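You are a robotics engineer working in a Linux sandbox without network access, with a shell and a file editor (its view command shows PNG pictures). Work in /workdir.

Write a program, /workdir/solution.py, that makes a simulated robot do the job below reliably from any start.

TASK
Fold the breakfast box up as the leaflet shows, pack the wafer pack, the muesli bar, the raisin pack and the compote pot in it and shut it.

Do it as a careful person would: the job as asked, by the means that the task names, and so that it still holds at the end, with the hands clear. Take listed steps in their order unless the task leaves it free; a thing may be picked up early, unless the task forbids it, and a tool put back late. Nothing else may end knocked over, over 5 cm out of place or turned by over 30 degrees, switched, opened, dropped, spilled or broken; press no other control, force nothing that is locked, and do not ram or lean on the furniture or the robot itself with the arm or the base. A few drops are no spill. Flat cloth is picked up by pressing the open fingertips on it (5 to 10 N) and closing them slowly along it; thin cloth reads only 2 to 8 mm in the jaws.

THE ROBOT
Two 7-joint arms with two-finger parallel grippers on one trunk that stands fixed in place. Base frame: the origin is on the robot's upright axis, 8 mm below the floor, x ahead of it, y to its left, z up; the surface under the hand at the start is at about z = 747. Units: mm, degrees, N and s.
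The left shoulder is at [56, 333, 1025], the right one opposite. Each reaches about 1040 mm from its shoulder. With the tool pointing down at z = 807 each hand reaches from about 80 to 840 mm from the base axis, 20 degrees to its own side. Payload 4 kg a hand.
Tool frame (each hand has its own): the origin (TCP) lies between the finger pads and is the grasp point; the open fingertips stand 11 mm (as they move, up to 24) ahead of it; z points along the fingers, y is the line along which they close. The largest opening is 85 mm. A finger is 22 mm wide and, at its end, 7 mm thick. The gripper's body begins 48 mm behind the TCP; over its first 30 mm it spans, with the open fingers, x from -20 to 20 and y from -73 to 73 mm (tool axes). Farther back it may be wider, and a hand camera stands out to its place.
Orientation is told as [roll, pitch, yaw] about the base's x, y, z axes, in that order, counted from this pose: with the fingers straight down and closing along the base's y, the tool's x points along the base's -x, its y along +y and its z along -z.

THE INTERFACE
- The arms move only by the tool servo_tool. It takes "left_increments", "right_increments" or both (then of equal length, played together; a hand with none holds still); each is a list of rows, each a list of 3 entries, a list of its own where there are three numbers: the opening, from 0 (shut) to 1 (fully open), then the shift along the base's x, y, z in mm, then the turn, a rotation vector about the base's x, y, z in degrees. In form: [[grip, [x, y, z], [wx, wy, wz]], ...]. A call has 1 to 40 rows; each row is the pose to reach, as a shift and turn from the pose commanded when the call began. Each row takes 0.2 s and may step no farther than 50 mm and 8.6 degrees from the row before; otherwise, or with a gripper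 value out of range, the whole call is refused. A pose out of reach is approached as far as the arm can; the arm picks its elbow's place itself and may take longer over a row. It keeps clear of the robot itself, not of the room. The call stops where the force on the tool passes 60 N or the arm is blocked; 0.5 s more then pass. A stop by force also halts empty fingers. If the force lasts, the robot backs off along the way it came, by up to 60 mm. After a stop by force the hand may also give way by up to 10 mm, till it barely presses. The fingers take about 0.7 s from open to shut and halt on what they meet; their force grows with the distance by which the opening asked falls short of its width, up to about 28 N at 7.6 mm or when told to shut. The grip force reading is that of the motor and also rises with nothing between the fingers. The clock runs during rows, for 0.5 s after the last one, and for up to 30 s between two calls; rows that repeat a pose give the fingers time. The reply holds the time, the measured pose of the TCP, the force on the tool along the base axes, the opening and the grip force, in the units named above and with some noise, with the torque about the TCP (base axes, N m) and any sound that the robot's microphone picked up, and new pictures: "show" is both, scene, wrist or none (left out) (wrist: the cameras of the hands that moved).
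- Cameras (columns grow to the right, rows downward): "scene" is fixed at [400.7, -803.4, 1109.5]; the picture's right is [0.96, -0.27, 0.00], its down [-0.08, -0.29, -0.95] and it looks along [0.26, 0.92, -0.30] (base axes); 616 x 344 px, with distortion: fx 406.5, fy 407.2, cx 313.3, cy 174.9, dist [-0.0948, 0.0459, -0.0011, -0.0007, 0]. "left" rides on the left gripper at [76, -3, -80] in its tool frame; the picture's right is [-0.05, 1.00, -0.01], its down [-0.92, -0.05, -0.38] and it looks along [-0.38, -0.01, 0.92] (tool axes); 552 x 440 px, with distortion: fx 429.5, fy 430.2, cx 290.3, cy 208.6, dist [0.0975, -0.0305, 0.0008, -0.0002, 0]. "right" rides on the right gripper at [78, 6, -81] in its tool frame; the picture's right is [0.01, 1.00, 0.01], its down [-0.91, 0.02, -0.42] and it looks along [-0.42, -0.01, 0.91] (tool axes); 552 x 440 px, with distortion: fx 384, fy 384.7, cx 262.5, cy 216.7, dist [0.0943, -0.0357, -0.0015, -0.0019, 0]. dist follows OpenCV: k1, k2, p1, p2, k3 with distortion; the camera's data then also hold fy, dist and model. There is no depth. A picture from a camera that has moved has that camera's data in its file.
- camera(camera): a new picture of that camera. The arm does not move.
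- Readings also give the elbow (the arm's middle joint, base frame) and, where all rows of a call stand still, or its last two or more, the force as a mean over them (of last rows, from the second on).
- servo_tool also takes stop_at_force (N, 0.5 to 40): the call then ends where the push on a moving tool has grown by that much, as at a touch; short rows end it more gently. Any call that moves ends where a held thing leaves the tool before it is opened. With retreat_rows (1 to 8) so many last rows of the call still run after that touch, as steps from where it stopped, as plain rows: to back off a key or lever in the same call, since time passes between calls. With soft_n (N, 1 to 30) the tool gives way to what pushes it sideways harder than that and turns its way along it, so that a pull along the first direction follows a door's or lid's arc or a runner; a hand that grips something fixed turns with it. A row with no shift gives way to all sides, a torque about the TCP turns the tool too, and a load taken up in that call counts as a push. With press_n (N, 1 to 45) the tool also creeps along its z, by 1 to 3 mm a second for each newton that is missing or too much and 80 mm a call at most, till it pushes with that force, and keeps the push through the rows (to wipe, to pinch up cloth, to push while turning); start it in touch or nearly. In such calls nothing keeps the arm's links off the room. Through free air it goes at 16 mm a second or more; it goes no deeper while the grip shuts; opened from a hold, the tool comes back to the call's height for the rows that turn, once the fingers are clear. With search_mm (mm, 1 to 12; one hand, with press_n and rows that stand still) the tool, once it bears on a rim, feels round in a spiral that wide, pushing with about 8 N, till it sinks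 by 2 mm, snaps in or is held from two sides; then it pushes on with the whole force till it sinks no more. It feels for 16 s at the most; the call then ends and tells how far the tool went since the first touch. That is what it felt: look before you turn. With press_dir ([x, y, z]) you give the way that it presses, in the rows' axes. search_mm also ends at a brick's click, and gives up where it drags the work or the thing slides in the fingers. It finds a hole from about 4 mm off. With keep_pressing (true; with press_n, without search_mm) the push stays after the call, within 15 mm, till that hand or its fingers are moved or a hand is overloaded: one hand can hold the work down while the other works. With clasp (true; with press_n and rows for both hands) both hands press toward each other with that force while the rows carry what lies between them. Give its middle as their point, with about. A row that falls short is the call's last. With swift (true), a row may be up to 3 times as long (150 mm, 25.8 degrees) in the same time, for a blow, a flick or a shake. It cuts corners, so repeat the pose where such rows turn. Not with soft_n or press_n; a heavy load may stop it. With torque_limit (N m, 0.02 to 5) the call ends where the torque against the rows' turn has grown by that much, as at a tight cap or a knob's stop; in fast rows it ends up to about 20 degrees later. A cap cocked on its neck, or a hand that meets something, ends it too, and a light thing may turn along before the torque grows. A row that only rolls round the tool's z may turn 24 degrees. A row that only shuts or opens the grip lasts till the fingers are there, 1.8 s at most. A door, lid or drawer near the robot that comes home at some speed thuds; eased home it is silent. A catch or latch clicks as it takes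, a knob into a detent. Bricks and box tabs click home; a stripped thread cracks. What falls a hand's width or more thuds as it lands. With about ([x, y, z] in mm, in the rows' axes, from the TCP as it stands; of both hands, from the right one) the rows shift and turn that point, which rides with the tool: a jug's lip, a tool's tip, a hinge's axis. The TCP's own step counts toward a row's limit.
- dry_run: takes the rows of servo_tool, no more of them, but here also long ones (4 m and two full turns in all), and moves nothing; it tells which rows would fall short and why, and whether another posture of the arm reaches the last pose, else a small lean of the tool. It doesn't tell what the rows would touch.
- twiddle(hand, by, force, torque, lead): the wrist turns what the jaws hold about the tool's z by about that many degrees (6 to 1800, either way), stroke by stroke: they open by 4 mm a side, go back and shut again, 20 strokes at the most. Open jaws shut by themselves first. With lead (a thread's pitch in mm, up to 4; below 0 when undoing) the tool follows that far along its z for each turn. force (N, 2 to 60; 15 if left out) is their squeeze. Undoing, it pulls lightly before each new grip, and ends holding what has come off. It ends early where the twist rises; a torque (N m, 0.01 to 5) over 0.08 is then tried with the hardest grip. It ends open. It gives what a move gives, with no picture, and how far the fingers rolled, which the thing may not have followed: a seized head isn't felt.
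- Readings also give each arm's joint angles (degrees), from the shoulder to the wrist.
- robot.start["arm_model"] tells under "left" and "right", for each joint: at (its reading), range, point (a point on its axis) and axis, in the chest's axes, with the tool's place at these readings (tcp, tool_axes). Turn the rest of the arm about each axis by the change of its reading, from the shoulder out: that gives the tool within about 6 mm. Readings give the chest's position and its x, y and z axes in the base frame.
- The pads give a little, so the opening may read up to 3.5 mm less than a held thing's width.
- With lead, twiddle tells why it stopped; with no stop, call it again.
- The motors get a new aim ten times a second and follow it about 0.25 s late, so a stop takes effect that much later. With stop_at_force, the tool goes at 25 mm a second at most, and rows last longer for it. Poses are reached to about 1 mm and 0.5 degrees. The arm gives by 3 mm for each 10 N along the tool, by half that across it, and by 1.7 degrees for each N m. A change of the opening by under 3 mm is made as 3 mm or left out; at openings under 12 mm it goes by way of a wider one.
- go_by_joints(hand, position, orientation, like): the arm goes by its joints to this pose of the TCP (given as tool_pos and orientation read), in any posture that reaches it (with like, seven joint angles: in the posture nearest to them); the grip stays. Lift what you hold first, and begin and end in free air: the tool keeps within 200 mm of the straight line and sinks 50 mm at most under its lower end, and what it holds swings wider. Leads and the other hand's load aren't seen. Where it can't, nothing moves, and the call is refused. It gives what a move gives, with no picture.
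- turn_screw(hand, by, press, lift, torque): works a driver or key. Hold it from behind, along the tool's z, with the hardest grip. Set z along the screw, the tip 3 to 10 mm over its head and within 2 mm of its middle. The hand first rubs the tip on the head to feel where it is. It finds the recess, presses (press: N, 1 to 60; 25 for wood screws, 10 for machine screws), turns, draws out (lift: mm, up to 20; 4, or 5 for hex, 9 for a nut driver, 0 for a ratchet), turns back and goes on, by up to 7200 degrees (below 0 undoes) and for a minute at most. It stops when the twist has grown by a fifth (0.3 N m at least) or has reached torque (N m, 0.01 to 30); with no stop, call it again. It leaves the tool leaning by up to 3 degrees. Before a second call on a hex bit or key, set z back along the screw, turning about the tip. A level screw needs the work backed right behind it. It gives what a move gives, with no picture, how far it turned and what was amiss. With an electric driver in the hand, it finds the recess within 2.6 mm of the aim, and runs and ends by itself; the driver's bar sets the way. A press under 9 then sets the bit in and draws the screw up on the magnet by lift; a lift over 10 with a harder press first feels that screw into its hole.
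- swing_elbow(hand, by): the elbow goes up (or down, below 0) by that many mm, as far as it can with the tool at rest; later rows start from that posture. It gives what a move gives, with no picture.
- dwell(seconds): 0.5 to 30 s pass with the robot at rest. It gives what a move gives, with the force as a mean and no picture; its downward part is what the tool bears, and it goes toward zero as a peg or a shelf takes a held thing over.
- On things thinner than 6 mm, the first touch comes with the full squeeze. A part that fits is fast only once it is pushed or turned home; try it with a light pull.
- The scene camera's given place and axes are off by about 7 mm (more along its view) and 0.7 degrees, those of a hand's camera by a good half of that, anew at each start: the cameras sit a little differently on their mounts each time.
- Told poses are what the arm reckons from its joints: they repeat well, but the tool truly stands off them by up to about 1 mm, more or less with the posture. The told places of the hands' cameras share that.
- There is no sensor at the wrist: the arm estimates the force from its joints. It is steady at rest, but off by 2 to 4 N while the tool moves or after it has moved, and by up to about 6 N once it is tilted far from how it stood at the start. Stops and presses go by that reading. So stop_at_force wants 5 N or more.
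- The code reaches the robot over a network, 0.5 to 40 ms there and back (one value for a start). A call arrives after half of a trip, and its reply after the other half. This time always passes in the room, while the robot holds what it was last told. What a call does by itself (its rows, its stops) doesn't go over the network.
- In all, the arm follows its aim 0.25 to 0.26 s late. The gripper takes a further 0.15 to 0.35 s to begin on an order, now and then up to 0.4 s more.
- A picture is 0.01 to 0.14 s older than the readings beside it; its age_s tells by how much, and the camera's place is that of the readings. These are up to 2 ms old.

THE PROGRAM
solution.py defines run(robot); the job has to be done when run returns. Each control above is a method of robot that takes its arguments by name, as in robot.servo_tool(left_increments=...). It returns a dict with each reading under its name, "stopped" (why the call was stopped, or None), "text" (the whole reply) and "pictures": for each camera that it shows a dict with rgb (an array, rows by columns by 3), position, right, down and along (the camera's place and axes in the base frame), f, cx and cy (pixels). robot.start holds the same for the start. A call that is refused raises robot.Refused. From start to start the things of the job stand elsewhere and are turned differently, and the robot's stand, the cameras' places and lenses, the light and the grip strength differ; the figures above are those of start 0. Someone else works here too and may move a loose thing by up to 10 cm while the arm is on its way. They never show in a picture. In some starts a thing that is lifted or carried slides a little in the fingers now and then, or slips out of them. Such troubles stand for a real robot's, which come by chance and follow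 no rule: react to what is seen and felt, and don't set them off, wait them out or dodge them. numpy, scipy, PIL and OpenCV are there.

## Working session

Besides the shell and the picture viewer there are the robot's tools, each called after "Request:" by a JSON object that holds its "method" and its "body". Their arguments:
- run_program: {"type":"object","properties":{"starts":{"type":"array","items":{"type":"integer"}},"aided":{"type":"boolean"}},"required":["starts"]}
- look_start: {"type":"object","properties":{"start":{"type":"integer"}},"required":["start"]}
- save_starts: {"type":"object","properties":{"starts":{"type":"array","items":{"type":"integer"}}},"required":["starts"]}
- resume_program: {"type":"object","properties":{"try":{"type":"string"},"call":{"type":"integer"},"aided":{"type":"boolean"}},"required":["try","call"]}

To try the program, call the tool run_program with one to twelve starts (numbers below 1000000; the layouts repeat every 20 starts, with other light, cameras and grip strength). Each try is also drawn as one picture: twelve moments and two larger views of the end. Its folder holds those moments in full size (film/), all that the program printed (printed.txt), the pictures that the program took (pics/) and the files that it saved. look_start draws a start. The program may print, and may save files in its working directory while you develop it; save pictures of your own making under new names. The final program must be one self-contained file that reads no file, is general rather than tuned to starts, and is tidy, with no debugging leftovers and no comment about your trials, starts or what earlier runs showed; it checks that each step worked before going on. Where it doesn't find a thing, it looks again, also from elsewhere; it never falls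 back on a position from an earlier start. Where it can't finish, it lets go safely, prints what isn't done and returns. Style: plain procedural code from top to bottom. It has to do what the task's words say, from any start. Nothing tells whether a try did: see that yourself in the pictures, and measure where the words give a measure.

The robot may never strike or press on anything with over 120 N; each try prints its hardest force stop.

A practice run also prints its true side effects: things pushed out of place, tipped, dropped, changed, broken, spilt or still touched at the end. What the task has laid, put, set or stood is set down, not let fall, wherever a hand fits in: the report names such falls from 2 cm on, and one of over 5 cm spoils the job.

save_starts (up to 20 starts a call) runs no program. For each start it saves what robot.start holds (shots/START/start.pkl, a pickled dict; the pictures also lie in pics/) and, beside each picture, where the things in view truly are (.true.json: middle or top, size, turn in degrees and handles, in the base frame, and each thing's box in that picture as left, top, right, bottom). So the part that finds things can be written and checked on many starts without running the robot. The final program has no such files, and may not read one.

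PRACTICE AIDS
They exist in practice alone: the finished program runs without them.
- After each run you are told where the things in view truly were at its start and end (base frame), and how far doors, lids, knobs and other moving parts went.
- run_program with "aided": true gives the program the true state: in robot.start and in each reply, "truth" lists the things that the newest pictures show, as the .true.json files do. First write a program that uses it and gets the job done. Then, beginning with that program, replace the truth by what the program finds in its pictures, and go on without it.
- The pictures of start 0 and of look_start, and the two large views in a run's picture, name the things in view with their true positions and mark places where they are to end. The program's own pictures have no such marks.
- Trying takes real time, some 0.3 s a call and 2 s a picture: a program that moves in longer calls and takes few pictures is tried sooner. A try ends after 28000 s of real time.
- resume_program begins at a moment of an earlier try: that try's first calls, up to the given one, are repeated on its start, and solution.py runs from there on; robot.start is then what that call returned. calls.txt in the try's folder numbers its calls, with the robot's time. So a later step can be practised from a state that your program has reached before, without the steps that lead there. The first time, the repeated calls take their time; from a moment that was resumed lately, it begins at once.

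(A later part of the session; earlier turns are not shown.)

Request:
{"method": "run_program", "body": {"starts": [10,11,12,13,14,15,16,17,18,19], "aided": true}}

```text
start 10: the program ran to its end; ended at 1185 s after 738 calls; force stops 0; side effects: bb bar broken; picture: runs/055_start10/film.png
truly, at the start (base frame, mm): breakfast box middle [465.0, -18.0, 748.0], turned 180.0 degrees; wafer pack middle [352.0, 321.0, 757.0], turned 93.0 degrees; breakfast box inside top [465.0, -20.0, 749.0], turned 180.0 degrees; muesli bar middle [638.0, 262.0, 755.0], turned 2.0 degrees; raisin pack middle [282.0, -214.0, 757.0], turned -127.0 degrees; compote pot middle [463.0, -476.0, 758.0], turned -58.0 degrees; breakfast box lid middle [463.0, -239.0, 748.0], turned to 0.0 degrees (shut 90.0, open 0.0); breakfast box back wall middle [464.0, -131.0, 748.0], turned to -0.0 degrees (shut 90.0, open 0.0); breakfast box left lid wing middle [576.0, -244.0, 748.0], turned to 0.0 degrees (shut 90.0, open 0.0); breakfast box inner wall middle [466.0, 154.0, 748.0], turned to -0.0 degrees (shut 90.0, open 0.0); breakfast box left back ear middle [587.0, -132.0, 748.0], turned to 0.0 degrees (shut 90.0, open 0.0); breakfast box wall top middle [466.0, 125.0, 748.0], turned to -0.0 degrees (shut 90.0, open 0.0); breakfast box left front ear middle [589.0, 94.0, 748.0], turned to -0.0 degrees (shut 90.0, open 0.0); breakfast box front wall middle [466.0, 95.0, 748.0], turned to -0.0 degrees (shut 90.0, open 0.0); breakfast box lid flap middle [463.0, -343.0, 748.0], turned to 0.0 degrees (shut 90.0, open 0.0); breakfast box right lid wing middle [351.0, -242.0, 748.0], turned to 0.0 degrees (shut 90.0, open 0.0)
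truly, at the end (base frame, mm): breakfast box middle [411.0, 98.0, 748.0], turned -179.0 degrees; short divider middle [382.0, -751.0, 770.0], turned -5.0 degrees; breakfast box wall top middle [409.0, 182.0, 801.0], turned to 85.8 degrees (shut 90.0, open 0.0); breakfast box left front ear middle [476.0, 183.0, 775.0], turned to 89.6 degrees (shut 90.0, open 0.0); breakfast box front wall middle [409.0, 185.0, 775.0], turned to 89.5 degrees (shut 90.0, open 0.0); breakfast box inner wall middle [409.0, 178.0, 775.0], turned to 93.4 degrees (shut 90.0, open 0.0); breakfast box lid flap middle [409.0, 174.0, 778.0], turned to 88.8 degrees (shut 90.0, open 0.0); long divider middle [392.0, -791.0, 770.0], turned -5.0 degrees; short divider middle [389.0, -830.0, 770.0], turned -5.0 degrees
truly, parts that move: breakfast box lid turns from 90 (shut) to 0 (open) degrees: 0 at the start, 0 to 91.2 on the way, 91.2 at the end; breakfast box back wall turns from 90 (shut) to 0 (open) degrees: -0 at the start, -0 to 90.5 on the way, 89.1 at the end; breakfast box left lid wing turns from 90 (shut) to 0 (open) degrees: 0 at the start, 0 to 168.7 on the way, 97.3 at the end; breakfast box inner wall turns from 90 (shut) to 0 (open) degrees: -0 at the start, -0.5 to 108.1 on the way, 93.4 at the end; breakfast box left back ear turns from 90 (shut) to 0 (open) degrees: 0 at the start, -32.3 to 147.2 on the way, 89.6 at the end; breakfast box wall top turns from 90 (shut) to 0 (open) degrees: -0 at the start, -0.1 to 101.5 on the way, 85.8 at the end; breakfast box left front ear turns from 90 (shut) to 0 (open) degrees: -0 at the start, -32.4 to 145.7 on the way, 89.6 at the end; breakfast box front wall turns from 90 (shut) to 0 (open) degrees: -0 at the start, -0 to 90.6 on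 the way, 89.5 at the end

start 11: the program ran to its end; ended at 1197 s after 742 calls; force stops 0; side effects: none; picture: runs/055_start11/film.png
truly, at the start (base frame, mm): breakfast box middle [405.0, -5.0, 742.0], turned 174.0 degrees; wafer pack middle [370.0, 458.0, 752.0], turned -25.0 degrees; breakfast box inside top [405.0, -6.0, 743.0], turned 174.0 degrees; muesli bar middle [555.0, 366.0, 750.0], turned 61.0 degrees; raisin pack middle [431.0, -482.0, 750.0], turned 74.0 degrees; compote pot middle [517.0, -421.0, 753.0], turned 38.0 degrees; breakfast box left lid wing middle [494.0, -239.0, 742.0], turned to 0.0 degrees (shut 90.0, open 0.0); breakfast box left back ear middle [516.0, -129.0, 742.0], turned to 0.0 degrees (shut 90.0, open 0.0); breakfast box inner wall middle [422.0, 167.0, 742.0], turned to -0.0 degrees (shut 90.0, open 0.0); breakfast box wall top middle [419.0, 138.0, 742.0], turned to -0.0 degrees (shut 90.0, open 0.0); breakfast box left front ear middle [539.0, 95.0, 742.0], turned to -0.0 degrees (shut 90.0, open 0.0); breakfast box front wall middle [416.0, 108.0, 742.0], turned to -0.0 degrees (shut 90.0, open 0.0); breakfast box lid middle [383.0, -225.0, 742.0], turned to 0.0 degrees (shut 90.0, open 0.0); breakfast box back wall middle [394.0, -117.0, 742.0], turned to -0.0 degrees (shut 90.0, open 0.0); breakfast box left side middle [527.0, -17.0, 742.0], turned to 0.0 degrees (shut 90.0, open 0.0); breakfast box lid flap middle [372.0, -328.0, 742.0], turned to 0.0 degrees (shut 90.0, open 0.0)
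truly, at the end (base frame, mm): breakfast box middle [422.0, 97.0, 742.0], turned -179.0 degrees; short divider middle [453.0, -658.0, 765.0], turned -1.0 degrees; long divider middle [452.0, -699.0, 765.0], turned -1.0 degrees; short divider middle [452.0, -741.0, 765.0], turned -1.0 degrees; divider holder middle [452.0, -741.0, 749.0], turned -91.0 degrees; breakfast box wall top middle [420.0, 180.0, 795.0], turned to 84.4 degrees (shut 90.0, open 0.0); long divider middle [451.0, -782.0, 765.0], turned -1.0 degrees; breakfast box front wall middle [420.0, 184.0, 768.0], turned to 89.5 degrees (shut 90.0, open 0.0); breakfast box inner wall middle [420.0, 177.0, 769.0], turned to 94.8 degrees (shut 90.0, open 0.0); breakfast box lid flap middle [421.0, 172.0, 772.0], turned to 87.8 degrees (shut 90.0, open 0.0); short divider middle [450.0, -823.0, 765.0], turned -1.0 degrees
truly, parts that move: breakfast box left lid wing turns from 90 (shut) to 0 (open) degrees: 0 at the start, 0 to 169.5 on the way, 98.1 at the end; breakfast box left back ear turns from 90 (shut) to 0 (open) degrees: 0 at the start, -29.6 to 147.1 on the way, 89.5 at the end; breakfast box inner wall turns from 90 (shut) to 0 (open) degrees: -0 at the start, -0 to 108.5 on the way, 94.8 at the end; breakfast box wall top turns from 90 (shut) to 0 (open) degrees: -0 at the start, -0.1 to 101.3 on the way, 84.4 at the end; breakfast box left front ear turns from 90 (shut) to 0 (open) degrees: -0 at the start, -29.7 to 146.3 on the way, 89.6 at the end; breakfast box front wall turns from 90 (shut) to 0 (open) degrees: -0 at the start, -0 to 89.9 on the way, 89.5 at the end; breakfast box lid turns from 90 (shut) to 0 (open) degrees: 0 at the start, 0 to 92.1 on the way, 92.1 at the end; breakfast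 box back wall turns from 90 (shut) to 0 (open) degrees: -0 at the start, -0 to 90.5 on the way, 88.3 at the end

start 12: the program ran to its end; ended at 1018 s after 587 calls; force stops 0; side effects: none; picture: runs/055_start12/film.png
truly, at the start (base frame, mm): breakfast box middle [499.0, 10.0, 745.0], turned 148.0 degrees; wafer pack middle [441.0, 233.0, 755.0], turned 24.0 degrees; breakfast box inside top [498.0, 9.0, 746.0], turned 148.0 degrees; muesli bar middle [475.0, -463.0, 752.0], turned -77.0 degrees; raisin pack middle [720.0, 238.0, 754.0], turned 65.0 degrees; compote pot middle [324.0, -443.0, 754.0], turned 43.0 degrees; breakfast box front wall middle [560.0, 106.0, 745.0], turned to -0.0 degrees (shut 90.0, open 0.0); breakfast box wall top middle [576.0, 131.0, 745.0], turned to -0.0 degrees (shut 90.0, open 0.0); breakfast box inner wall middle [591.0, 156.0, 745.0], turned to -0.0 degrees (shut 90.0, open 0.0); breakfast box right front ear middle [455.0, 171.0, 745.0], turned to -0.0 degrees (shut 90.0, open 0.0); breakfast box right side middle [395.0, 76.0, 745.0], turned to 0.0 degrees (shut 90.0, open 0.0); breakfast box left front ear middle [663.0, 40.0, 745.0], turned to -0.0 degrees (shut 90.0, open 0.0); breakfast box left side middle [603.0, -55.0, 745.0], turned to 0.0 degrees (shut 90.0, open 0.0); breakfast box left lid wing middle [474.0, -240.0, 745.0], turned to 0.0 degrees (shut 90.0, open 0.0); breakfast box back wall middle [439.0, -85.0, 745.0], turned to -0.0 degrees (shut 90.0, open 0.0); breakfast box left back ear middle [543.0, -151.0, 745.0], turned to 0.0 degrees (shut 90.0, open 0.0)
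truly, at the end (base frame, mm): breakfast box middle [430.0, 102.0, 745.0], turned -179.0 degrees; breakfast box wall top middle [429.0, 186.0, 798.0], turned to 85.1 degrees (shut 90.0, open 0.0); breakfast box front wall middle [429.0, 189.0, 771.0], turned to 89.5 degrees (shut 90.0, open 0.0); breakfast box left front ear middle [496.0, 187.0, 771.0], turned to 89.6 degrees (shut 90.0, open 0.0); breakfast box inner wall middle [429.0, 182.0, 772.0], turned to 94.1 degrees (shut 90.0, open 0.0); breakfast box lid flap middle [429.0, 177.0, 775.0], turned to 87.2 degrees (shut 90.0, open 0.0); short divider middle [393.0, -806.0, 765.0], turned -6.0 degrees; breakfast box leaflet middle [785.0, -264.0, 876.0], turned -88.0 degrees
truly, parts that move: breakfast box front wall turns from 90 (shut) to 0 (open) degrees: -0 at the start, -0 to 89.9 on the way, 89.5 at the end; breakfast box wall top turns from 90 (shut) to 0 (open) degrees: -0 at the start, -0.1 to 108.3 on the way, 85.1 at the end; breakfast box inner wall turns from 90 (shut) to 0 (open) degrees: -0 at the start, -0 to 107.5 on the way, 94.1 at the end; breakfast box right front ear turns from 90 (shut) to 0 (open) degrees: -0 at the start, -35 to 144.1 on the way, 89.6 at the end; breakfast box right side turns from 90 (shut) to 0 (open) degrees: 0 at the start, 0 to 148.6 on the way, 89.3 at the end; breakfast box left front ear turns from 90 (shut) to 0 (open) degrees: -0 at the start, -33.4 to 146.3 on the way, 89.6 at the end; breakfast box left side turns from 90 (shut) to 0 (open) degrees: 0 at the start, 0 to 148.3 on the way, 89.3 at the end; breakfast box left lid wing turns from 90 (shut) to 0 (open) degrees: 0 at the start, 0 to 168.7 on the way, 97.2 at the end

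start 13: the program ran to its end; ended at 1387 s after 1038 calls; force stops 0; side effects: none; picture: runs/055_start13/film.png
truly, at the start (base frame, mm): breakfast box middle [585.0, -26.0, 750.0], turned -151.0 degrees; wafer pack middle [500.0, 309.0, 760.0], turned 135.0 degrees; breakfast box inside top [585.0, -27.0, 751.0], turned -151.0 degrees; muesli bar middle [699.0, 399.0, 757.0], turned -58.0 degrees; raisin pack middle [934.0, -457.0, 759.0], turned -133.0 degrees; compote pot middle [528.0, -306.0, 761.0], turned -145.0 degrees; breakfast box right back ear middle [530.0, -183.0, 750.0], turned to 0.0 degrees (shut 90.0, open 0.0); breakfast box right side middle [476.0, -84.0, 750.0], turned to 0.0 degrees (shut 90.0, open 0.0); breakfast box right lid wing middle [593.0, -277.0, 750.0], turned to 0.0 degrees (shut 90.0, open 0.0); breakfast box inner wall middle [502.0, 126.0, 750.0], turned to -0.0 degrees (shut 90.0, open 0.0); breakfast box back wall middle [639.0, -125.0, 750.0], turned to -0.0 degrees (shut 90.0, open 0.0); breakfast box wall top middle [516.0, 100.0, 750.0], turned to -0.0 degrees (shut 90.0, open 0.0); breakfast box front wall middle [531.0, 74.0, 750.0], turned to -0.0 degrees (shut 90.0, open 0.0); breakfast box lid middle [690.0, -220.0, 750.0], turned to 0.0 degrees (shut 90.0, open 0.0); breakfast box left front ear middle [639.0, 132.0, 750.0], turned to -0.0 degrees (shut 90.0, open 0.0); breakfast box right front ear middle [423.0, 15.0, 750.0], turned to -0.0 degrees (shut 90.0, open 0.0)
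truly, at the end (base frame, mm): breakfast box middle [532.0, 88.0, 750.0], turned -177.0 degrees; wafer pack middle [475.0, 87.0, 763.0], turned -87.0 degrees; breakfast box inside top [532.0, 87.0, 751.0], turned -177.0 degrees; muesli bar middle [592.0, 93.0, 760.0], turned 93.0 degrees; compote pot middle [545.0, -447.0, 761.0], turned -145.0 degrees; breakfast box lid flap middle [546.0, -150.0, 923.0], turned to 46.2 degrees (shut 90.0, open 0.0); breakfast box wall top middle [527.0, 172.0, 803.0], turned to 83.9 degrees (shut 90.0, open 0.0); breakfast box front wall middle [527.0, 175.0, 776.0], turned to 89.5 degrees (shut 90.0, open 0.0); breakfast box inner wall middle [527.0, 168.0, 777.0], turned to 95.3 degrees (shut 90.0, open 0.0); short divider middle [703.0, -699.0, 772.0], turned 6.0 degrees; breakfast box left front ear middle [595.0, 175.0, 777.0], turned to 89.6 degrees (shut 90.0, open 0.0); breakfast box right lid wing middle [452.0, -88.0, 859.0], turned to 95.7 degrees (shut 90.0, open 0.0); breakfast box lid middle [542.0, -95.0, 842.0], turned to 7.1 degrees (shut 90.0, open 0.0); long divider middle [707.0, -738.0, 772.0], turned 6.0 degrees
truly, parts that move: breakfast box right back ear turns from 90 (shut) to 0 (open) degrees: 0 at the start, -37.2 to 146.3 on the way, 84.9 at the end; breakfast box right side turns from 90 (shut) to 0 (open) degrees: 0 at the start, 0 to 149.1 on the way, 88.8 at the end; breakfast box right lid wing turns from 90 (shut) to 0 (open) degrees: 0 at the start, 0 to 165.5 on the way, 95.7 at the end; breakfast box inner wall turns from 90 (shut) to 0 (open) degrees: -0 at the start, -0 to 109.8 on the way, 95.3 at the end; breakfast box back wall turns from 90 (shut) to 0 (open) degrees: -0 at the start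, -0 to 90.5 on the way, 39.3 at the end; breakfast box wall top turns from 90 (shut) to 0 (open) degrees: -0 at the start, -0.1 to 103.8 on the way, 83.9 at the end; breakfast box front wall turns from 90 (shut) to 0 (open) degrees: -0 at the start, -0 to 90 on the way, 89.5 at the end; breakfast box lid turns from 90 (shut) to 0 (open) degrees: 0 at the start, 0 to 20.7 on the way, 7.1 at the end

start 14: the program ran to its end; ended at 1298 s after 802 calls; force stops 0; side effects: none; picture: runs/055_start14/film.png
truly, at the start (base frame, mm): breakfast box middle [625.0, 19.0, 741.0], turned 6.0 degrees; wafer pack middle [509.0, 422.0, 750.0], turned -103.0 degrees; breakfast box inside top [625.0, 21.0, 742.0], turned 6.0 degrees; muesli bar middle [788.0, 447.0, 749.0], turned -15.0 degrees; raisin pack middle [680.0, -413.0, 750.0], turned -67.0 degrees; compote pot middle [437.0, -31.0, 751.0], turned 27.0 degrees; breakfast box left lid wing middle [489.0, 231.0, 741.0], turned to 0.0 degrees (shut 90.0, open 0.0); breakfast box left front ear middle [515.0, -105.0, 741.0], turned to -0.0 degrees (shut 90.0, open 0.0); breakfast box left side middle [503.0, 6.0, 741.0], turned to 0.0 degrees (shut 90.0, open 0.0); breakfast box lid middle [602.0, 239.0, 741.0], turned to 0.0 degrees (shut 90.0, open 0.0); breakfast box left back ear middle [491.0, 118.0, 741.0], turned to 0.0 degrees (shut 90.0, open 0.0); breakfast box lid flap middle [591.0, 342.0, 741.0], turned to 0.0 degrees (shut 90.0, open 0.0); breakfast box back wall middle [613.0, 132.0, 741.0], turned to -0.0 degrees (shut 90.0, open 0.0); breakfast box front wall middle [637.0, -93.0, 741.0], turned to -0.0 degrees (shut 90.0, open 0.0); breakfast box wall top middle [640.0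, -123.0, 741.0], turned to -0.0 degrees (shut 90.0, open 0.0); breakfast box inner wall middle [643.0, -152.0, 741.0], turned to -0.0 degrees (shut 90.0, open 0.0)
truly, at the end (base frame, mm): short divider middle [602.0, -618.0, 762.0], turned 0.0 degrees; long divider middle [602.0, -655.0, 762.0], turned 0.0 degrees; breakfast box wall top middle [487.0, -213.0, 794.0], turned to 86.6 degrees (shut 90.0, open 0.0); short divider middle [602.0, -693.0, 762.0], turned 0.0 degrees; breakfast box front wall middle [487.0, -217.0, 767.0], turned to 89.5 degrees (shut 90.0, open 0.0); divider holder middle [602.0, -693.0, 747.0], turned -90.0 degrees; breakfast box inner wall middle [488.0, -210.0, 768.0], turned to 92.7 degrees (shut 90.0, open 0.0); long divider middle [603.0, -730.0, 762.0], turned 0.0 degrees; short divider middle [603.0, -768.0, 762.0], turned 0.0 degrees; breakfast box lid middle [493.0, -123.0, 792.0], turned to 93.1 degrees (shut 90.0, open 0.0)
truly, parts that move: breakfast box left lid wing turns from 90 (shut) to 0 (open) degrees: 0 at the start, 0 to 164.9 on the way, 95.4 at the end; breakfast box left front ear turns from 90 (shut) to 0 (open) degrees: -0 at the start, -33.8 to 147.1 on the way, 89.6 at the end; breakfast box left side turns from 90 (shut) to 0 (open) degrees: 0 at the start, 0 to 148.3 on the way, 89.4 at the end; breakfast box lid turns from 90 (shut) to 0 (open) degrees: 0 at the start, 0 to 93.1 on the way, 93.1 at the end; breakfast box left back ear turns from 90 (shut) to 0 (open) degrees: 0 at the start, -33.8 to 146.9 on the way, 89.5 at the end; breakfast box lid flap turns from 90 (shut) to 0 (open) degrees: 0 at the start, 0 to 118.1 on the way, 86.7 at the end; breakfast box back wall turns from 90 (shut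) to 0 (open) degrees: -0 at the start, -0 to 90.5 on the way, 87.9 at the end; breakfast box front wall turns from 90 (shut) to 0 (open) degrees: -0 at the start, -0 to 90.6 on the way, 89.5 at the end

start 15: the program ran to its end; ended at 1175 s after 695 calls; force stops 0; side effects: none; picture: runs/055_start15/film.png
truly, at the start (base frame, mm): breakfast box middle [673.0, 116.0, 732.0], turned 130.0 degrees; wafer pack middle [554.0, 357.0, 742.0], turned 101.0 degrees; breakfast box inside top [672.0, 115.0, 734.0], turned 130.0 degrees; muesli bar middle [666.0, 335.0, 741.0], turned -139.0 degrees; raisin pack middle [744.0, -443.0, 741.0], turned 76.0 degrees; compote pot middle [489.0, -300.0, 744.0], turned -87.0 degrees; breakfast box right back ear middle [508.0, 139.0, 732.0], turned to 0.0 degrees (shut 90.0, open 0.0); breakfast box right side middle [594.0, 211.0, 732.0], turned to 0.0 degrees (shut 90.0, open 0.0); breakfast box left lid wing middle [572.0, -114.0, 732.0], turned to 0.0 degrees (shut 90.0, open 0.0); breakfast box lid flap middle [423.0, -91.0, 732.0], turned to 0.0 degrees (shut 90.0, open 0.0); breakfast box right lid wing middle [428.0, 59.0, 732.0], turned to 0.0 degrees (shut 90.0, open 0.0); breakfast box lid middle [503.0, -25.0, 732.0], turned to 0.0 degrees (shut 90.0, open 0.0); breakfast box right front ear middle [681.0, 282.0, 732.0], turned to -0.0 degrees (shut 90.0, open 0.0); breakfast box back wall middle [586.0, 44.0, 732.0], turned to -0.0 degrees (shut 90.0, open 0.0); breakfast box left back ear middle [665.0, -51.0, 732.0], turned to 0.0 degrees (shut 90.0, open 0.0); breakfast box front wall middle [760.0, 188.0, 732.0], turned to -0.0 degrees (shut 90.0, open 0.0)
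truly, at the end (base frame, mm): breakfast box middle [539.0, 108.0, 732.0], turned -180.0 degrees; short divider middle [553.0, -679.0, 757.0], turned -7.0 degrees; long divider middle [548.0, -721.0, 757.0], turned -7.0 degrees; breakfast box wall top middle [538.0, 191.0, 785.0], turned to 90.4 degrees (shut 90.0, open 0.0); short divider middle [543.0, -763.0, 757.0], turned -7.0 degrees; breakfast box front wall middle [538.0, 195.0, 759.0], turned to 89.5 degrees (shut 90.0, open 0.0); breakfast box inner wall middle [538.0, 188.0, 759.0], turned to 88.8 degrees (shut 90.0, open 0.0); divider holder middle [543.0, -763.0, 739.0], turned -97.0 degrees; breakfast box lid flap middle [538.0, 183.0, 761.0], turned to 87.4 degrees (shut 90.0, open 0.0); breakfast box left front ear middle [606.0, 192.0, 759.0], turned to 89.6 degrees (shut 90.0, open 0.0); long divider middle [538.0, -806.0, 757.0], turned -7.0 degrees
truly, parts that move: breakfast box right back ear turns from 90 (shut) to 0 (open) degrees: 0 at the start, -39.4 to 147.4 on the way, 89.5 at the end; breakfast box right side turns from 90 (shut) to 0 (open) degrees: 0 at the start, 0 to 149.7 on the way, 89.4 at the end; breakfast box left lid wing turns from 90 (shut) to 0 (open) degrees: 0 at the start, 0 to 170.3 on the way, 98.8 at the end; breakfast box lid flap turns from 90 (shut) to 0 (open) degrees: 0 at the start, 0 to 112.2 on the way, 87.4 at the end; breakfast box right lid wing turns from 90 (shut) to 0 (open) degrees: 0 at the start, 0 to 165.1 on the way, 95.5 at the end; breakfast box lid turns from 90 (shut) to 0 (open) degrees: 0 at the start, -0.1 to 92.4 on the way, 92.4 at the end; breakfast box right front ear turns from 90 (shut) to 0 (open) degrees: -0 at the start, -39.5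 to 145.7 on the way, 89.6 at the end; breakfast box back wall turns from 90 (shut) to 0 (open) degrees: -0 at the start, -0 to 90.5 on the way, 88.3 at the end

start 16: the program ran to its end; ended at 1215 s after 748 calls; force stops 0; side effects: none; picture: runs/055_start16/film.png
truly, at the start (base frame, mm): breakfast box middle [491.0, -156.0, 737.0], turned 28.0 degrees; wafer pack middle [521.0, 221.0, 747.0], turned 79.0 degrees; breakfast box inside top [490.0, -155.0, 739.0], turned 28.0 degrees; muesli bar middle [444.0, 237.0, 745.0], turned 83.0 degrees; raisin pack middle [497.0, -434.0, 746.0], turned -145.0 degrees; compote pot middle [344.0, -370.0, 748.0], turned 0.0 degrees; breakfast box right lid wing middle [487.0, 95.0, 737.0], turned to 0.0 degrees (shut 90.0, open 0.0); breakfast box right back ear middle [548.0, 0.0, 737.0], turned to 0.0 degrees (shut 90.0, open 0.0); breakfast box left front ear middle [434.0, -313.0, 737.0], turned to -0.0 degrees (shut 90.0, open 0.0); breakfast box lid middle [388.0, 40.0, 737.0], turned to -0.0 degrees (shut 90.0, open 0.0); breakfast box front wall middle [543.0, -257.0, 737.0], turned to -0.0 degrees (shut 90.0, open 0.0); breakfast box wall top middle [557.0, -283.0, 737.0], turned to -0.0 degrees (shut 90.0, open 0.0); breakfast box left side middle [382.0, -213.0, 737.0], turned to 0.0 degrees (shut 90.0, open 0.0); breakfast box inner wall middle [571.0, -309.0, 737.0], turned to -0.0 degrees (shut 90.0, open 0.0); breakfast box lid flap middle [341.0, 132.0, 737.0], turned to 0.0 degrees (shut 90.0, open 0.0); breakfast box back wall middle [438.0, -56.0, 737.0], turned to -0.0 degrees (shut 90.0, open 0.0)
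truly, at the end (base frame, mm): breakfast box middle [458.0, -112.0, 737.0], turned 1.0 degrees; short divider middle [539.0, -639.0, 761.0], turned -3.0 degrees; long divider middle [536.0, -680.0, 761.0], turned -3.0 degrees; short divider middle [534.0, -722.0, 761.0], turned -3.0 degrees; breakfast box wall top middle [460.0, -195.0, 790.0], turned to 88.3 degrees (shut 90.0, open 0.0); divider holder middle [534.0, -722.0, 744.0], turned -93.0 degrees; breakfast box front wall middle [460.0, -199.0, 764.0], turned to 89.5 degrees (shut 90.0, open 0.0); long divider middle [532.0, -764.0, 761.0], turned -3.0 degrees; breakfast box inner wall middle [460.0, -191.0, 764.0], turned to 90.9 degrees (shut 90.0, open 0.0); short divider middle [530.0, -806.0, 761.0], turned -3.0 degrees
truly, parts that move: breakfast box right lid wing turns from 90 (shut) to 0 (open) degrees: 0 at the start, 0 to 170.4 on the way, 97.9 at the end; breakfast box right back ear turns from 90 (shut) to 0 (open) degrees: 0 at the start, -27.9 to 145.1 on the way, 89.5 at the end; breakfast box left front ear turns from 90 (shut) to 0 (open) degrees: -0 at the start, -33.9 to 147.3 on the way, 89.6 at the end; breakfast box lid turns from 90 (shut) to 0 (open) degrees: -0 at the start, -0 to 93 on the way, 93 at the end; breakfast box front wall turns from 90 (shut) to 0 (open) degrees: -0 at the start, -0 to 91 on the way, 89.5 at the end; breakfast box wall top turns from 90 (shut) to 0 (open) degrees: -0 at the start, -0.1 to 105.7 on the way, 88.3 at the end; breakfast box left side turns from 90 (shut) to 0 (open) degrees: 0 at the start, 0 to 148.3 on the way, 89.8 at the end; breakfast box inner wall turns from 90 (shut) to 0 (open) degrees: -0 at the start, -0 to 109.3 on the way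, 90.9 at the end

start 17: the program ran to its end; ended at 1126 s after 683 calls; force stops 0; side effects: none; picture: runs/055_start17/film.png
truly, at the start (base frame, mm): breakfast box middle [605.0, -75.0, 746.0], turned 171.0 degrees; wafer pack middle [728.0, 220.0, 756.0], turned 166.0 degrees; breakfast box inside top [604.0, -77.0, 748.0], turned 171.0 degrees; muesli bar middle [592.0, 304.0, 754.0], turned 50.0 degrees; raisin pack middle [509.0, -491.0, 754.0], turned 155.0 degrees; compote pot middle [685.0, -435.0, 757.0], turned 136.0 degrees; breakfast box lid middle [569.0, -294.0, 746.0], turned to 0.0 degrees (shut 90.0, open 0.0); breakfast box right lid wing middle [458.0, -279.0, 746.0], turned to 0.0 degrees (shut 90.0, open 0.0); breakfast box lid flap middle [553.0, -396.0, 746.0], turned to 0.0 degrees (shut 90.0, open 0.0); breakfast box back wall middle [587.0, -187.0, 746.0], turned to -0.0 degrees (shut 90.0, open 0.0); breakfast box left lid wing middle [680.0, -315.0, 746.0], turned to 0.0 degrees (shut 90.0, open 0.0); breakfast box right back ear middle [465.0, -167.0, 746.0], turned to 0.0 degrees (shut 90.0, open 0.0); breakfast box right front ear middle [501.0, 55.0, 746.0], turned to -0.0 degrees (shut 90.0, open 0.0); breakfast box left back ear middle [708.0, -206.0, 746.0], turned to 0.0 degrees (shut 90.0, open 0.0); breakfast box inner wall middle [632.0, 95.0, 746.0], turned to -0.0 degrees (shut 90.0, open 0.0); breakfast box wall top middle [628.0, 66.0, 746.0], turned to -0.0 degrees (shut 90.0, open 0.0)
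truly, at the end (base frame, mm): breakfast box middle [533.0, 108.0, 746.0], turned -179.0 degrees; breakfast box wall top middle [531.0, 191.0, 799.0], turned to 88.3 degrees (shut 90.0, open 0.0); breakfast box front wall middle [531.0, 195.0, 773.0], turned to 89.5 degrees (shut 90.0, open 0.0); breakfast box inner wall middle [531.0, 187.0, 773.0], turned to 90.9 degrees (shut 90.0, open 0.0); breakfast box lid flap middle [531.0, 183.0, 775.0], turned to 87.5 degrees (shut 90.0, open 0.0)
truly, parts that move: breakfast box lid turns from 90 (shut) to 0 (open) degrees: 0 at the start, -0.1 to 92.4 on the way, 92.4 at the end; breakfast box right lid wing turns from 90 (shut) to 0 (open) degrees: 0 at the start, 0 to 165.3 on the way, 95.6 at the end; breakfast box lid flap turns from 90 (shut) to 0 (open) degrees: 0 at the start, 0 to 111.5 on the way, 87.5 at the end; breakfast box back wall turns from 90 (shut) to 0 (open) degrees: -0 at the start, -0 to 90.5 on the way, 88.2 at the end; breakfast box left lid wing turns from 90 (shut) to 0 (open) degrees: 0 at the start, 0 to 169.1 on the way, 97.5 at the end; breakfast box right back ear turns from 90 (shut) to 0 (open) degrees: 0 at the start, -41.5 to 145.7 on the way, 89.5 at the end; breakfast box right front ear turns from 90 (shut) to 0 (open) degrees: -0 at the start, -41.6 to 146.4 on the way, 89.6 at the end; breakfast box left back ear turns from 90 (shut) to 0 (open) degrees: 0 at the start, -27.9 to 145.9 on the way, 89.5 at the end

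start 18: the program ran to its end; ended at 1303 s after 820 calls; force stops 0; side effects: none; picture: runs/055_start18/film.png
truly, at the start (base frame, mm): breakfast box middle [518.0, 2.0, 737.0], turned -156.0 degrees; wafer pack middle [515.0, 346.0, 747.0], turned 79.0 degrees; breakfast box inside top [519.0, 0.0, 739.0], turned -156.0 degrees; muesli bar middle [676.0, 288.0, 745.0], turned 130.0 degrees; raisin pack middle [570.0, -390.0, 746.0], turned -51.0 degrees; compote pot middle [491.0, -400.0, 748.0], turned -36.0 degrees; breakfast box right lid wing middle [508.0, -249.0, 737.0], turned to 0.0 degrees (shut 90.0, open 0.0); breakfast box right back ear middle [453.0, -152.0, 737.0], turned to 0.0 degrees (shut 90.0, open 0.0); breakfast box lid middle [610.0, -200.0, 737.0], turned to 0.0 degrees (shut 90.0, open 0.0); breakfast box back wall middle [565.0, -101.0, 737.0], turned to -0.0 degrees (shut 90.0, open 0.0); breakfast box wall top middle [459.0, 132.0, 737.0], turned to -0.0 degrees (shut 90.0, open 0.0); breakfast box inner wall middle [447.0, 159.0, 737.0], turned to -0.0 degrees (shut 90.0, open 0.0); breakfast box front wall middle [471.0, 105.0, 737.0], turned to -0.0 degrees (shut 90.0, open 0.0); breakfast box lid flap middle [652.0, -294.0, 737.0], turned to 0.0 degrees (shut 90.0, open 0.0); breakfast box right side middle [406.0, -49.0, 737.0], turned to 0.0 degrees (shut 90.0, open 0.0); breakfast box right front ear middle [360.0, 53.0, 737.0], turned to -0.0 degrees (shut 90.0, open 0.0)
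truly, at the end (base frame, mm): breakfast box middle [457.0, 110.0, 737.0], turned -178.0 degrees; short divider middle [579.0, -659.0, 762.0], turned 1.0 degrees; long divider middle [580.0, -701.0, 762.0], turned 1.0 degrees; breakfast box wall top middle [454.0, 193.0, 790.0], turned to 93.4 degrees (shut 90.0, open 0.0); short divider middle [581.0, -744.0, 762.0], turned 1.0 degrees; breakfast box front wall middle [454.0, 197.0, 764.0], turned to 89.5 degrees (shut 90.0, open 0.0); breakfast box inner wall middle [454.0, 190.0, 764.0], turned to 85.8 degrees (shut 90.0, open 0.0); breakfast box lid flap middle [454.0, 185.0, 765.0], turned to 86.3 degrees (shut 90.0, open 0.0); divider holder middle [581.0, -744.0, 745.0], turned -89.0 degrees; long divider middle [582.0, -787.0, 762.0], turned 1.0 degrees
truly, parts that move: breakfast box right lid wing turns from 90 (shut) to 0 (open) degrees: 0 at the start, 0 to 165.4 on the way, 95.5 at the end; breakfast box right back ear turns from 90 (shut) to 0 (open) degrees: 0 at the start, -39.5 to 146.1 on the way, 89.5 at the end; breakfast box lid turns from 90 (shut) to 0 (open) degrees: 0 at the start, 0 to 93.5 on the way, 93.5 at the end; breakfast box back wall turns from 90 (shut) to 0 (open) degrees: -0 at the start, -0 to 90.5 on the way, 87.7 at the end; breakfast box wall top turns from 90 (shut) to 0 (open) degrees: -0 at the start, -0.2 to 106.5 on the way, 93.4 at the end; breakfast box inner wall turns from 90 (shut) to 0 (open) degrees: -0 at the start, -0.2 to 108.4 on the way, 85.8 at the end; breakfast box front wall turns from 90 (shut) to 0 (open) degrees: -0 at the start, -0 to 91.1 on the way, 89.5 at the end; breakfast box lid flap turns from 90 (shut) to 0 (open) degrees: 0 at the start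, 0 to 113.1 on the way, 86.3 at the end

start 19: the program ran to its end; ended at 1393 s after 889 calls; force stops 0; side effects: none; picture: runs/055_start19/film.png
truly, at the start (base frame, mm): breakfast box middle [547.0, 88.0, 739.0], turned 154.0 degrees; wafer pack middle [617.0, 370.0, 749.0], turned -118.0 degrees; breakfast box inside top [546.0, 86.0, 741.0], turned 154.0 degrees; muesli bar middle [519.0, 426.0, 747.0], turned -151.0 degrees; raisin pack middle [514.0, -483.0, 749.0], turned 138.0 degrees; compote pot middle [653.0, -235.0, 750.0], turned 94.0 degrees; breakfast box left lid wing middle [551.0, -163.0, 739.0], turned to 0.0 degrees (shut 90.0, open 0.0); breakfast box lid middle [451.0, -111.0, 739.0], turned to 0.0 degrees (shut 90.0, open 0.0); breakfast box lid flap middle [406.0, -205.0, 739.0], turned to 0.0 degrees (shut 90.0, open 0.0); breakfast box left back ear middle [609.0, -67.0, 739.0], turned to 0.0 degrees (shut 90.0, open 0.0); breakfast box back wall middle [498.0, -14.0, 739.0], turned to -0.0 degrees (shut 90.0, open 0.0); breakfast box right lid wing middle [348.0, -66.0, 739.0], turned to 0.0 degrees (shut 90.0, open 0.0); breakfast box right front ear middle [485.0, 243.0, 739.0], turned to -0.0 degrees (shut 90.0, open 0.0); breakfast box right back ear middle [387.0, 40.0, 739.0], turned to 0.0 degrees (shut 90.0, open 0.0); breakfast box left side middle [658.0, 35.0, 739.0], turned to 0.0 degrees (shut 90.0, open 0.0); breakfast box right side middle [436.0, 141.0, 739.0], turned to 0.0 degrees (shut 90.0, open 0.0)
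truly, at the end (base frame, mm): breakfast box middle [465.0, 106.0, 739.0], turned -179.0 degrees; short divider middle [517.0, -670.0, 761.0], turned 1.0 degrees; long divider middle [517.0, -710.0, 761.0], turned 1.0 degrees; breakfast box wall top middle [464.0, 190.0, 793.0], turned to 85.0 degrees (shut 90.0, open 0.0); short divider middle [518.0, -749.0, 761.0], turned 1.0 degrees; breakfast box front wall middle [464.0, 193.0, 766.0], turned to 89.5 degrees (shut 90.0, open 0.0); divider holder middle [518.0, -749.0, 746.0], turned -89.0 degrees; breakfast box inner wall middle [464.0, 186.0, 767.0], turned to 94.2 degrees (shut 90.0, open 0.0); breakfast box lid flap middle [464.0, 182.0, 769.0], turned to 88.3 degrees (shut 90.0, open 0.0); long divider middle [518.0, -788.0, 761.0], turned 1.0 degrees; short divider middle [518.0, -827.0, 761.0], turned 1.0 degrees
truly, parts that move: breakfast box left lid wing turns from 90 (shut) to 0 (open) degrees: 0 at the start, 0 to 167.9 on the way, 96.5 at the end; breakfast box lid turns from 90 (shut) to 0 (open) degrees: 0 at the start, 0 to 91.7 on the way, 91.7 at the end; breakfast box lid flap turns from 90 (shut) to 0 (open) degrees: 0 at the start, 0 to 116.1 on the way, 88.3 at the end; breakfast box left back ear turns from 90 (shut) to 0 (open) degrees: 0 at the start, -30.1 to 147.9 on the way, 89.5 at the end; breakfast box back wall turns from 90 (shut) to 0 (open) degrees: -0 at the start, -0 to 90.5 on the way, 88.7 at the end; breakfast box right lid wing turns from 90 (shut) to 0 (open) degrees: 0 at the start, 0 to 164.8 on the way, 95.1 at the end; breakfast box right front ear turns from 90 (shut) to 0 (open) degrees: -0 at the start, -32.4 to 147.1 on the way, 89.6 at the end; breakfast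 box right back ear turns from 90 (shut) to 0 (open) degrees: 0 at the start, -32.4 to 145.4 on the way, 89.5 at the end
```

```bash
cd /workdir && ./R
```

```text
055_start10 shut_lid c738 t=1185 w(-53,1) m(62,1) r(9,-46) c(8,20) picks7 finds0 minq0.87 A 85,86,82,84,86,81,24,48,97,97,39 shutq
    !! set_down:7<pack:11 stopped in row 7 (right hand): the force 
055_start11 shut_lid c742 t=1197 w(-53,1) m(62,1) r(6,-48) c(8,18) picks6 finds1 minq0.75 A 85,86,81,83,85,81,24,51,98,96,39 shutq
055_start12 shut_lid c587 t=1018 w(-53,-0) m(64,-4) r(10,-47) c(9,21) picks5 finds0 minq0.71 A 85,84,82,84,83,82,24,51,96,97,39 shutq
    !! slide_blank:17 right hand out of reach, (row 8: joint 4 at its end ; short by 31.0 mm and 0.0 degrees)
    !! slide_blank:19 right hand out of reach, (row 1: joint 4 at its end ; short by 3.0 mm and 0.0 degrees)
055_start13 raise_lid c410 t=719 w(-56,2) m(61,1) picks7 finds9 minq0.81 A 84,85,85,82,86,81,24,49,98,96,40 shutq
    !! true_up:5<look_at_box:16 right hand out of reach, (row 1: joint 4 at its end ; short by 4.0 mm and 1.0 degrees)
    !! set_down:4<pack:11 stopped in row 9 (left hand): the held thing left the tool
    !! pick_up:6<pack:4 right hand out of reach, (row 1: joint 6, 7 at its end ; short by 19.0 mm and 5.0 degrees)
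    !! pick_up:17<pack:4 right hand out of reach, (row 1: joint 6, 7 at its end ; short by 14.0 mm and 3.0 degrees)
    !! pick_up:18<pack:4 right hand out of reach, (row 1: joint 6, 7 at its end ; short by 3.0 mm and 1.0 degrees)
    !! release:4<pick_up:24 right hand out of reach, (row 2: joint 6, 7 at its end ; short by 11.0 mm and 1.0 degrees)
    !! pick_up:6<pack:4 right hand out of reach, (row 1: joint 6, 7 at its end ; short by 20.0 mm and 6.0 degrees)
    !! pick_up:17<pack:4 right hand out of reach, (row 1: joint 6, 7 at its end ; short by 12.0 mm and 3.0 degrees)
    !! pick_up:18<pack:4 right hand out of reach, (row 1: joint 7 at its end ; short by 3.0 mm and 1.0 degrees)
    !! release:4<pick_up:24 right hand out of reach, (row 1: joint 6, 7 at its end ; short by 12.0 mm and 1.0 degrees)
    !! pick_up:6<pack:4 right hand out of reach, (row 1: joint 6, 7 at its end ; short by 20.0 mm and 5.0 degrees)
    !! pick_up:17<pack:4 right hand out of reach, (row 1: joint 6, 7 at its end ; short by 14.0 mm and 3.0 degrees)
    !! pick_up:18<pack:4 right hand out of reach, (row 1: joint 6, 7 at its end ; short by 3.0 mm and 1.0 degrees)
    !! release:4<pick_up:24 right hand out of reach, (row 1: joint 6, 7 at its end ; short by 12.0 mm and 1.0 degrees)
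    !! pick_up:6<pack:4 right hand out of reach, (row 1: joint 6, 7 at its end ; short by 20.0 mm and 6.0 degrees)
    !! pick_up:17<pack:4 right hand out of reach, (row 1: joint 6, 7 at its end ; short by 14.0 mm and 3.0 degrees)
    !! pick_up:18<pack:4 right hand out of reach, (row 1: joint 6, 7 at its end ; short by 4.0 mm and 1.0 degrees)
    !! release:4<pick_up:24 right hand out of reach, (row 1: joint 6, 7 at its end ; short by 12.0 mm and 1.0 degrees)
    !! pick_up:6<pack:4 right hand out of reach, (row 1: joint 6, 7 at its end ; short by 20.0 mm and 6.0 degrees)
    !! pick_up:17<pack:4 right hand out of reach, (row 1: joint 6, 7 at its end ; short by 14.0 mm and 3.0 degrees)
    !! pick_up:18<pack:4 right hand out of reach, (row 1: joint 6, 7 at its end ; short by 3.0 mm and 1.0 degrees)
    !! release:4<pick_up:24 right hand out of reach, (row 1: joint 6, 7 at its end ; short by 11.0 mm and 1.0 degrees)
    !! pick_up:6<pack:4 right hand out of reach, (row 1: joint 6, 7 at its end ; short by 20.0 mm and 6.0 degrees)
    !! pick_up:17<pack:4 right hand out of reach, (row 1: joint 6, 7 at its end ; short by 11.0 mm and 3.0 degrees)
    !! pick_up:18<pack:4 right hand out of reach, (row 1: joint 6, 7 at its end ; short by 4.0 mm and 2.0 degrees)
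    !! release:4<pick_up:24 right hand out of reach, (row 2: joint 6, 7 at its end ; short by 11.0 mm and 1.0 degrees)
    !! pick_up:6<pack:4 right hand out of reach, (row 1: joint 6, 7 at its end ; short by 20.0 mm and 6.0 degrees)
    !! pick_up:17<pack:4 right hand out of reach, (row 1: joint 6, 7 at its end ; short by 14.0 mm and 3.0 degrees)
    !! pick_up:18<pack:4 right hand out of reach, (row 1: joint 6, 7 at its end ; short by 3.0 mm and 1.0 degrees)
    !! release:4<pick_up:24 right hand out of reach, (row 1: joint 6, 7 at its end ; short by 13.0 mm and 1.0 degrees)
    !! pick_up:6<pack:4 right hand out of reach, (row 1: joint 6, 7 at its end ; short by 20.0 mm and 6.0 degrees)
    !! pick_up:17<pack:4 right hand out of reach, (row 1: joint 6, 7 at its end ; short by 14.0 mm and 3.0 degrees)
    !! pick_up:18<pack:4 right hand out of reach, (row 1: joint 6, 7 at its end ; short by 5.0 mm and 1.0 degrees)
    !! release:4<pick_up:24 right hand out of reach, (row 1: joint 6, 7 at its end ; short by 11.0 mm and 1.0 degrees)
    XX pack_food RuntimeError("the raisin pack couldn't be picked up")
055_start14 shut_lid c802 t=1298 w(-57,-2) m(62,-34) r(6,-51) c(2,17) picks8 finds2 minq0.00 A 85,84,83,84,83,82,24,51,98,97,39 shutq
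    !! set_down:4<pack:11 heard: thud
    !! set_down:4<pack:11 stopped in row 21 (left hand): the held thing left the tool
    !! set_down:7<pack:11 stopped in row 7 (left hand): the force 
055_start15 shut_lid c695 t=1175 w(-53,1) m(61,-1) r(4,-48) c(6,18) picks7 finds0 minq0.75 A 85,85,82,83,85,82,23,50,99,97,40 shutq
    !! survey:14 left hand out of reach, (row 10: joint 4 at its end ; short by 7.0 mm and 8.0 degrees)
055_start16 shut_lid c748 t=1215 w(-55,-1) m(59,-1) r(4,-49) c(4,19) picks7 finds0 minq0.88 A 84,87,80,83,83,84,24,48,97,97,40 shutq
055_start17 shut_lid c683 t=1126 w(-56,-3) m(61,-3) r(4,-49) c(5,18) picks6 finds0 minq0.84 A 85,82,81,80,85,83,23,48,95,96,40 shutq
055_start18 shut_lid c820 t=1303 w(-53,-1) m(61,-0) r(8,-46) c(10,20) picks8 finds0 minq0.83 A 86,86,83,83,85,85,21,50,98,94,41 shutq
055_start19 shut_lid c889 t=1393 w(-58,1) m(60,-1) r(3,-49) c(5,17) picks7 finds1 minq0.85 A 85,85,82,84,87,82,25,49,95,97,39 shutq
```

```bash
cd /workdir && cat > tmp/sq.py <<'E'
import re,glob,sys
for d in sorted(glob.glob('runs/05[35]_*'),key=lambda s:int(s.split('start')[1])):
    out=[];cur=None
    for l in open(d+'/log.txt'):
        m=re.match(r'f pick_up\S* c\d+ (\w+) .*?(\d+)\] uv.* w(\S+)',l)
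        if m: cur=[m[1],int(m[2])-float(m[3]),[]]
        m=re.match(r'm squeeze:6.* o(\S+) g(\S+)',l)
        if m: cur[2].append(f"{m[1]}/{m[2]}")
        m=re.match(r'm pick_up:21.* o(\S+) g(\S+)',l)
        if m and cur[0]==sys.argv[1]: out.append(f"w{cur[1]:.0f} n{len(cur[2])} "+' '.join(cur[2][-4:])+f" > {m[1]}/{m[2]}")
    print(d[5:],' | '.join(out))
E
python3 tmp/sq.py muesli; grep -n -A12 -E '^f pick_up.*muesli' runs/055_start10/log.txt | grep -v squeeze | cut -c1-150
```

```text
053_start0 w30 n6 30.0/0 29.6/1 29.2/2 29.2/3 > 29.2/2 | w30 n6 30.4/0 29.6/1 29.6/1 29.2/2 > 29.2/2
053_start1 w30 n7 29.6/0 29.2/1 29.2/2 28.8/2 > 28.8/3 | w30 n7 29.6/0 29.2/0 29.2/1 28.4/1 > 28.8/2
053_start2 w33 n7 33.5/0 32.8/2 32.8/2 32.8/2 > 32.8/2 | w33 n8 32.8/1 32.8/1 32.8/3 32.4/4 > 32.4/4
053_start3 w31 n6 32.0/0 31.3/1 30.9/2 30.3/3 > 30.3/3 | w31 n5 32.3/0 31.6/0 30.9/1 30.9/2 > 30.9/3
053_start4 w33 n6 33.9/0 33.1/0 32.8/2 32.8/2 > 32.8/2 | w33 n8 32.8/1 32.8/2 31.9/2 31.6/2 > 31.6/3
053_start5 w31 n5 31.2/0 31.2/0 30.8/2 30.4/2 > 30.4/3
053_start6 w33 n9 31.3/0 31.0/1 30.2/2 29.9/2 > 29.9/2
053_start7 w34 n5 34.7/0 34.1/0 33.2/1 32.9/2 > 32.9/2
053_start8 w33 n6 34.3/0 33.2/0 32.8/2 32.3/3 > 32.3/3 | w33 n6 34.3/0 33.2/0 32.8/1 32.3/2 > 32.3/2
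053_start9 w33 n7 33.2/1 32.8/1 32.8/2 32.8/4 > 32.8/4 | w33 n7 33.2/1 32.8/2 32.8/2 32.8/4 > 32.8/4
055_start10 w30 n9 28.3/0 27.6/1 27.1/2 27.1/2 > 27.1/3 | w30 n12 26.9/0 26.5/0 26.0/2 25.5/3 > 25.5/3
055_start11 w30 n7 30.3/0 29.6/1 29.6/2 29.2/3 > 29.2/2 | w30 n7 30.3/0 29.6/0 29.2/1 29.2/2 > 29.2/2
055_start12 w30 n6 30.5/0 29.7/1 29.1/2 29.1/2 > 29.1/3
055_start13 w34 n6 34.5/0 33.5/1 32.8/1 32.8/3 > 32.8/3 | w34 n6 34.1/0 33.5/1 32.8/2 32.8/3 > 32.8/4 | w34 n6 33.5/0 33.5/0 33.1/2 32.8/2 > 32.8/2
055_start14 w30 n6 30.4/0 30.0/1 29.6/2 29.6/3 > 29.6/3 | w30 n6 31.2/0 30.8/2 30.8/2 30.4/4 > 30.4/3
055_start15 w35 n7 34.9/0 34.6/1 34.6/2 33.8/2 > 33.8/2 | w35 n6 35.3/0 34.9/0 34.6/1 37.1/0 > 33.8/3
055_start16 w35 n7 35.0/0 34.6/1 33.8/2 33.4/4 > 33.4/4 | w35 n7 35.0/0 34.6/1 33.8/2 33.4/4 > 33.4/4
055_start17 w33 n10 31.9/1 31.3/0 35.1/1 30.4/4 > 30.4/4 | w33 n10 31.3/0 30.7/1 29.3/18 30.4/3 > 30.4/2
055_start18 w33 n6 33.3/0 32.8/0 32.5/2 32.5/2 > 32.5/2 | w33 n6 32.8/0 32.5/1 32.5/1 31.9/2 > 31.9/3
055_start19 w33 n7 33.3/1 32.8/2 32.8/1 32.3/3 > 32.3/4 | w33 n7 32.8/1 32.8/2 32.8/2 32.3/3 > 32.3/4
55:f pick_up:8<park:3 c86 muesli q=1.16 [639, 264, 2, 96, 29] uv[172.4, 282.9] err [0.8, 2.0] w-0.7
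56-m pick_up:17<park:3 c87 t=149 l[172.2, 283.0, 36.2] F[2, 2, 0] o46.0 g0
57-m pick_up:18<park:3 c88 t=151 l[172.3, 282.9, 8.3] F[2, 1, 0] o46.0 g0
--
338:f pick_up:8<pack:4 c468 muesli q=1.04 [692, 265, 0, 96, 29] uv[284.9, 167.3] err [0.6, 1.2] w-0.7
339-m pick_up:17<pack:4 c469 t=800 l[284.6, 166.1, 34.8] F[2, 3, -2] o44.9 g0
340-m pick_up:18<pack:4 c470 t=802 l[284.7, 166.3, 6.6] F[1, 2, -1] o44.9 g0
```

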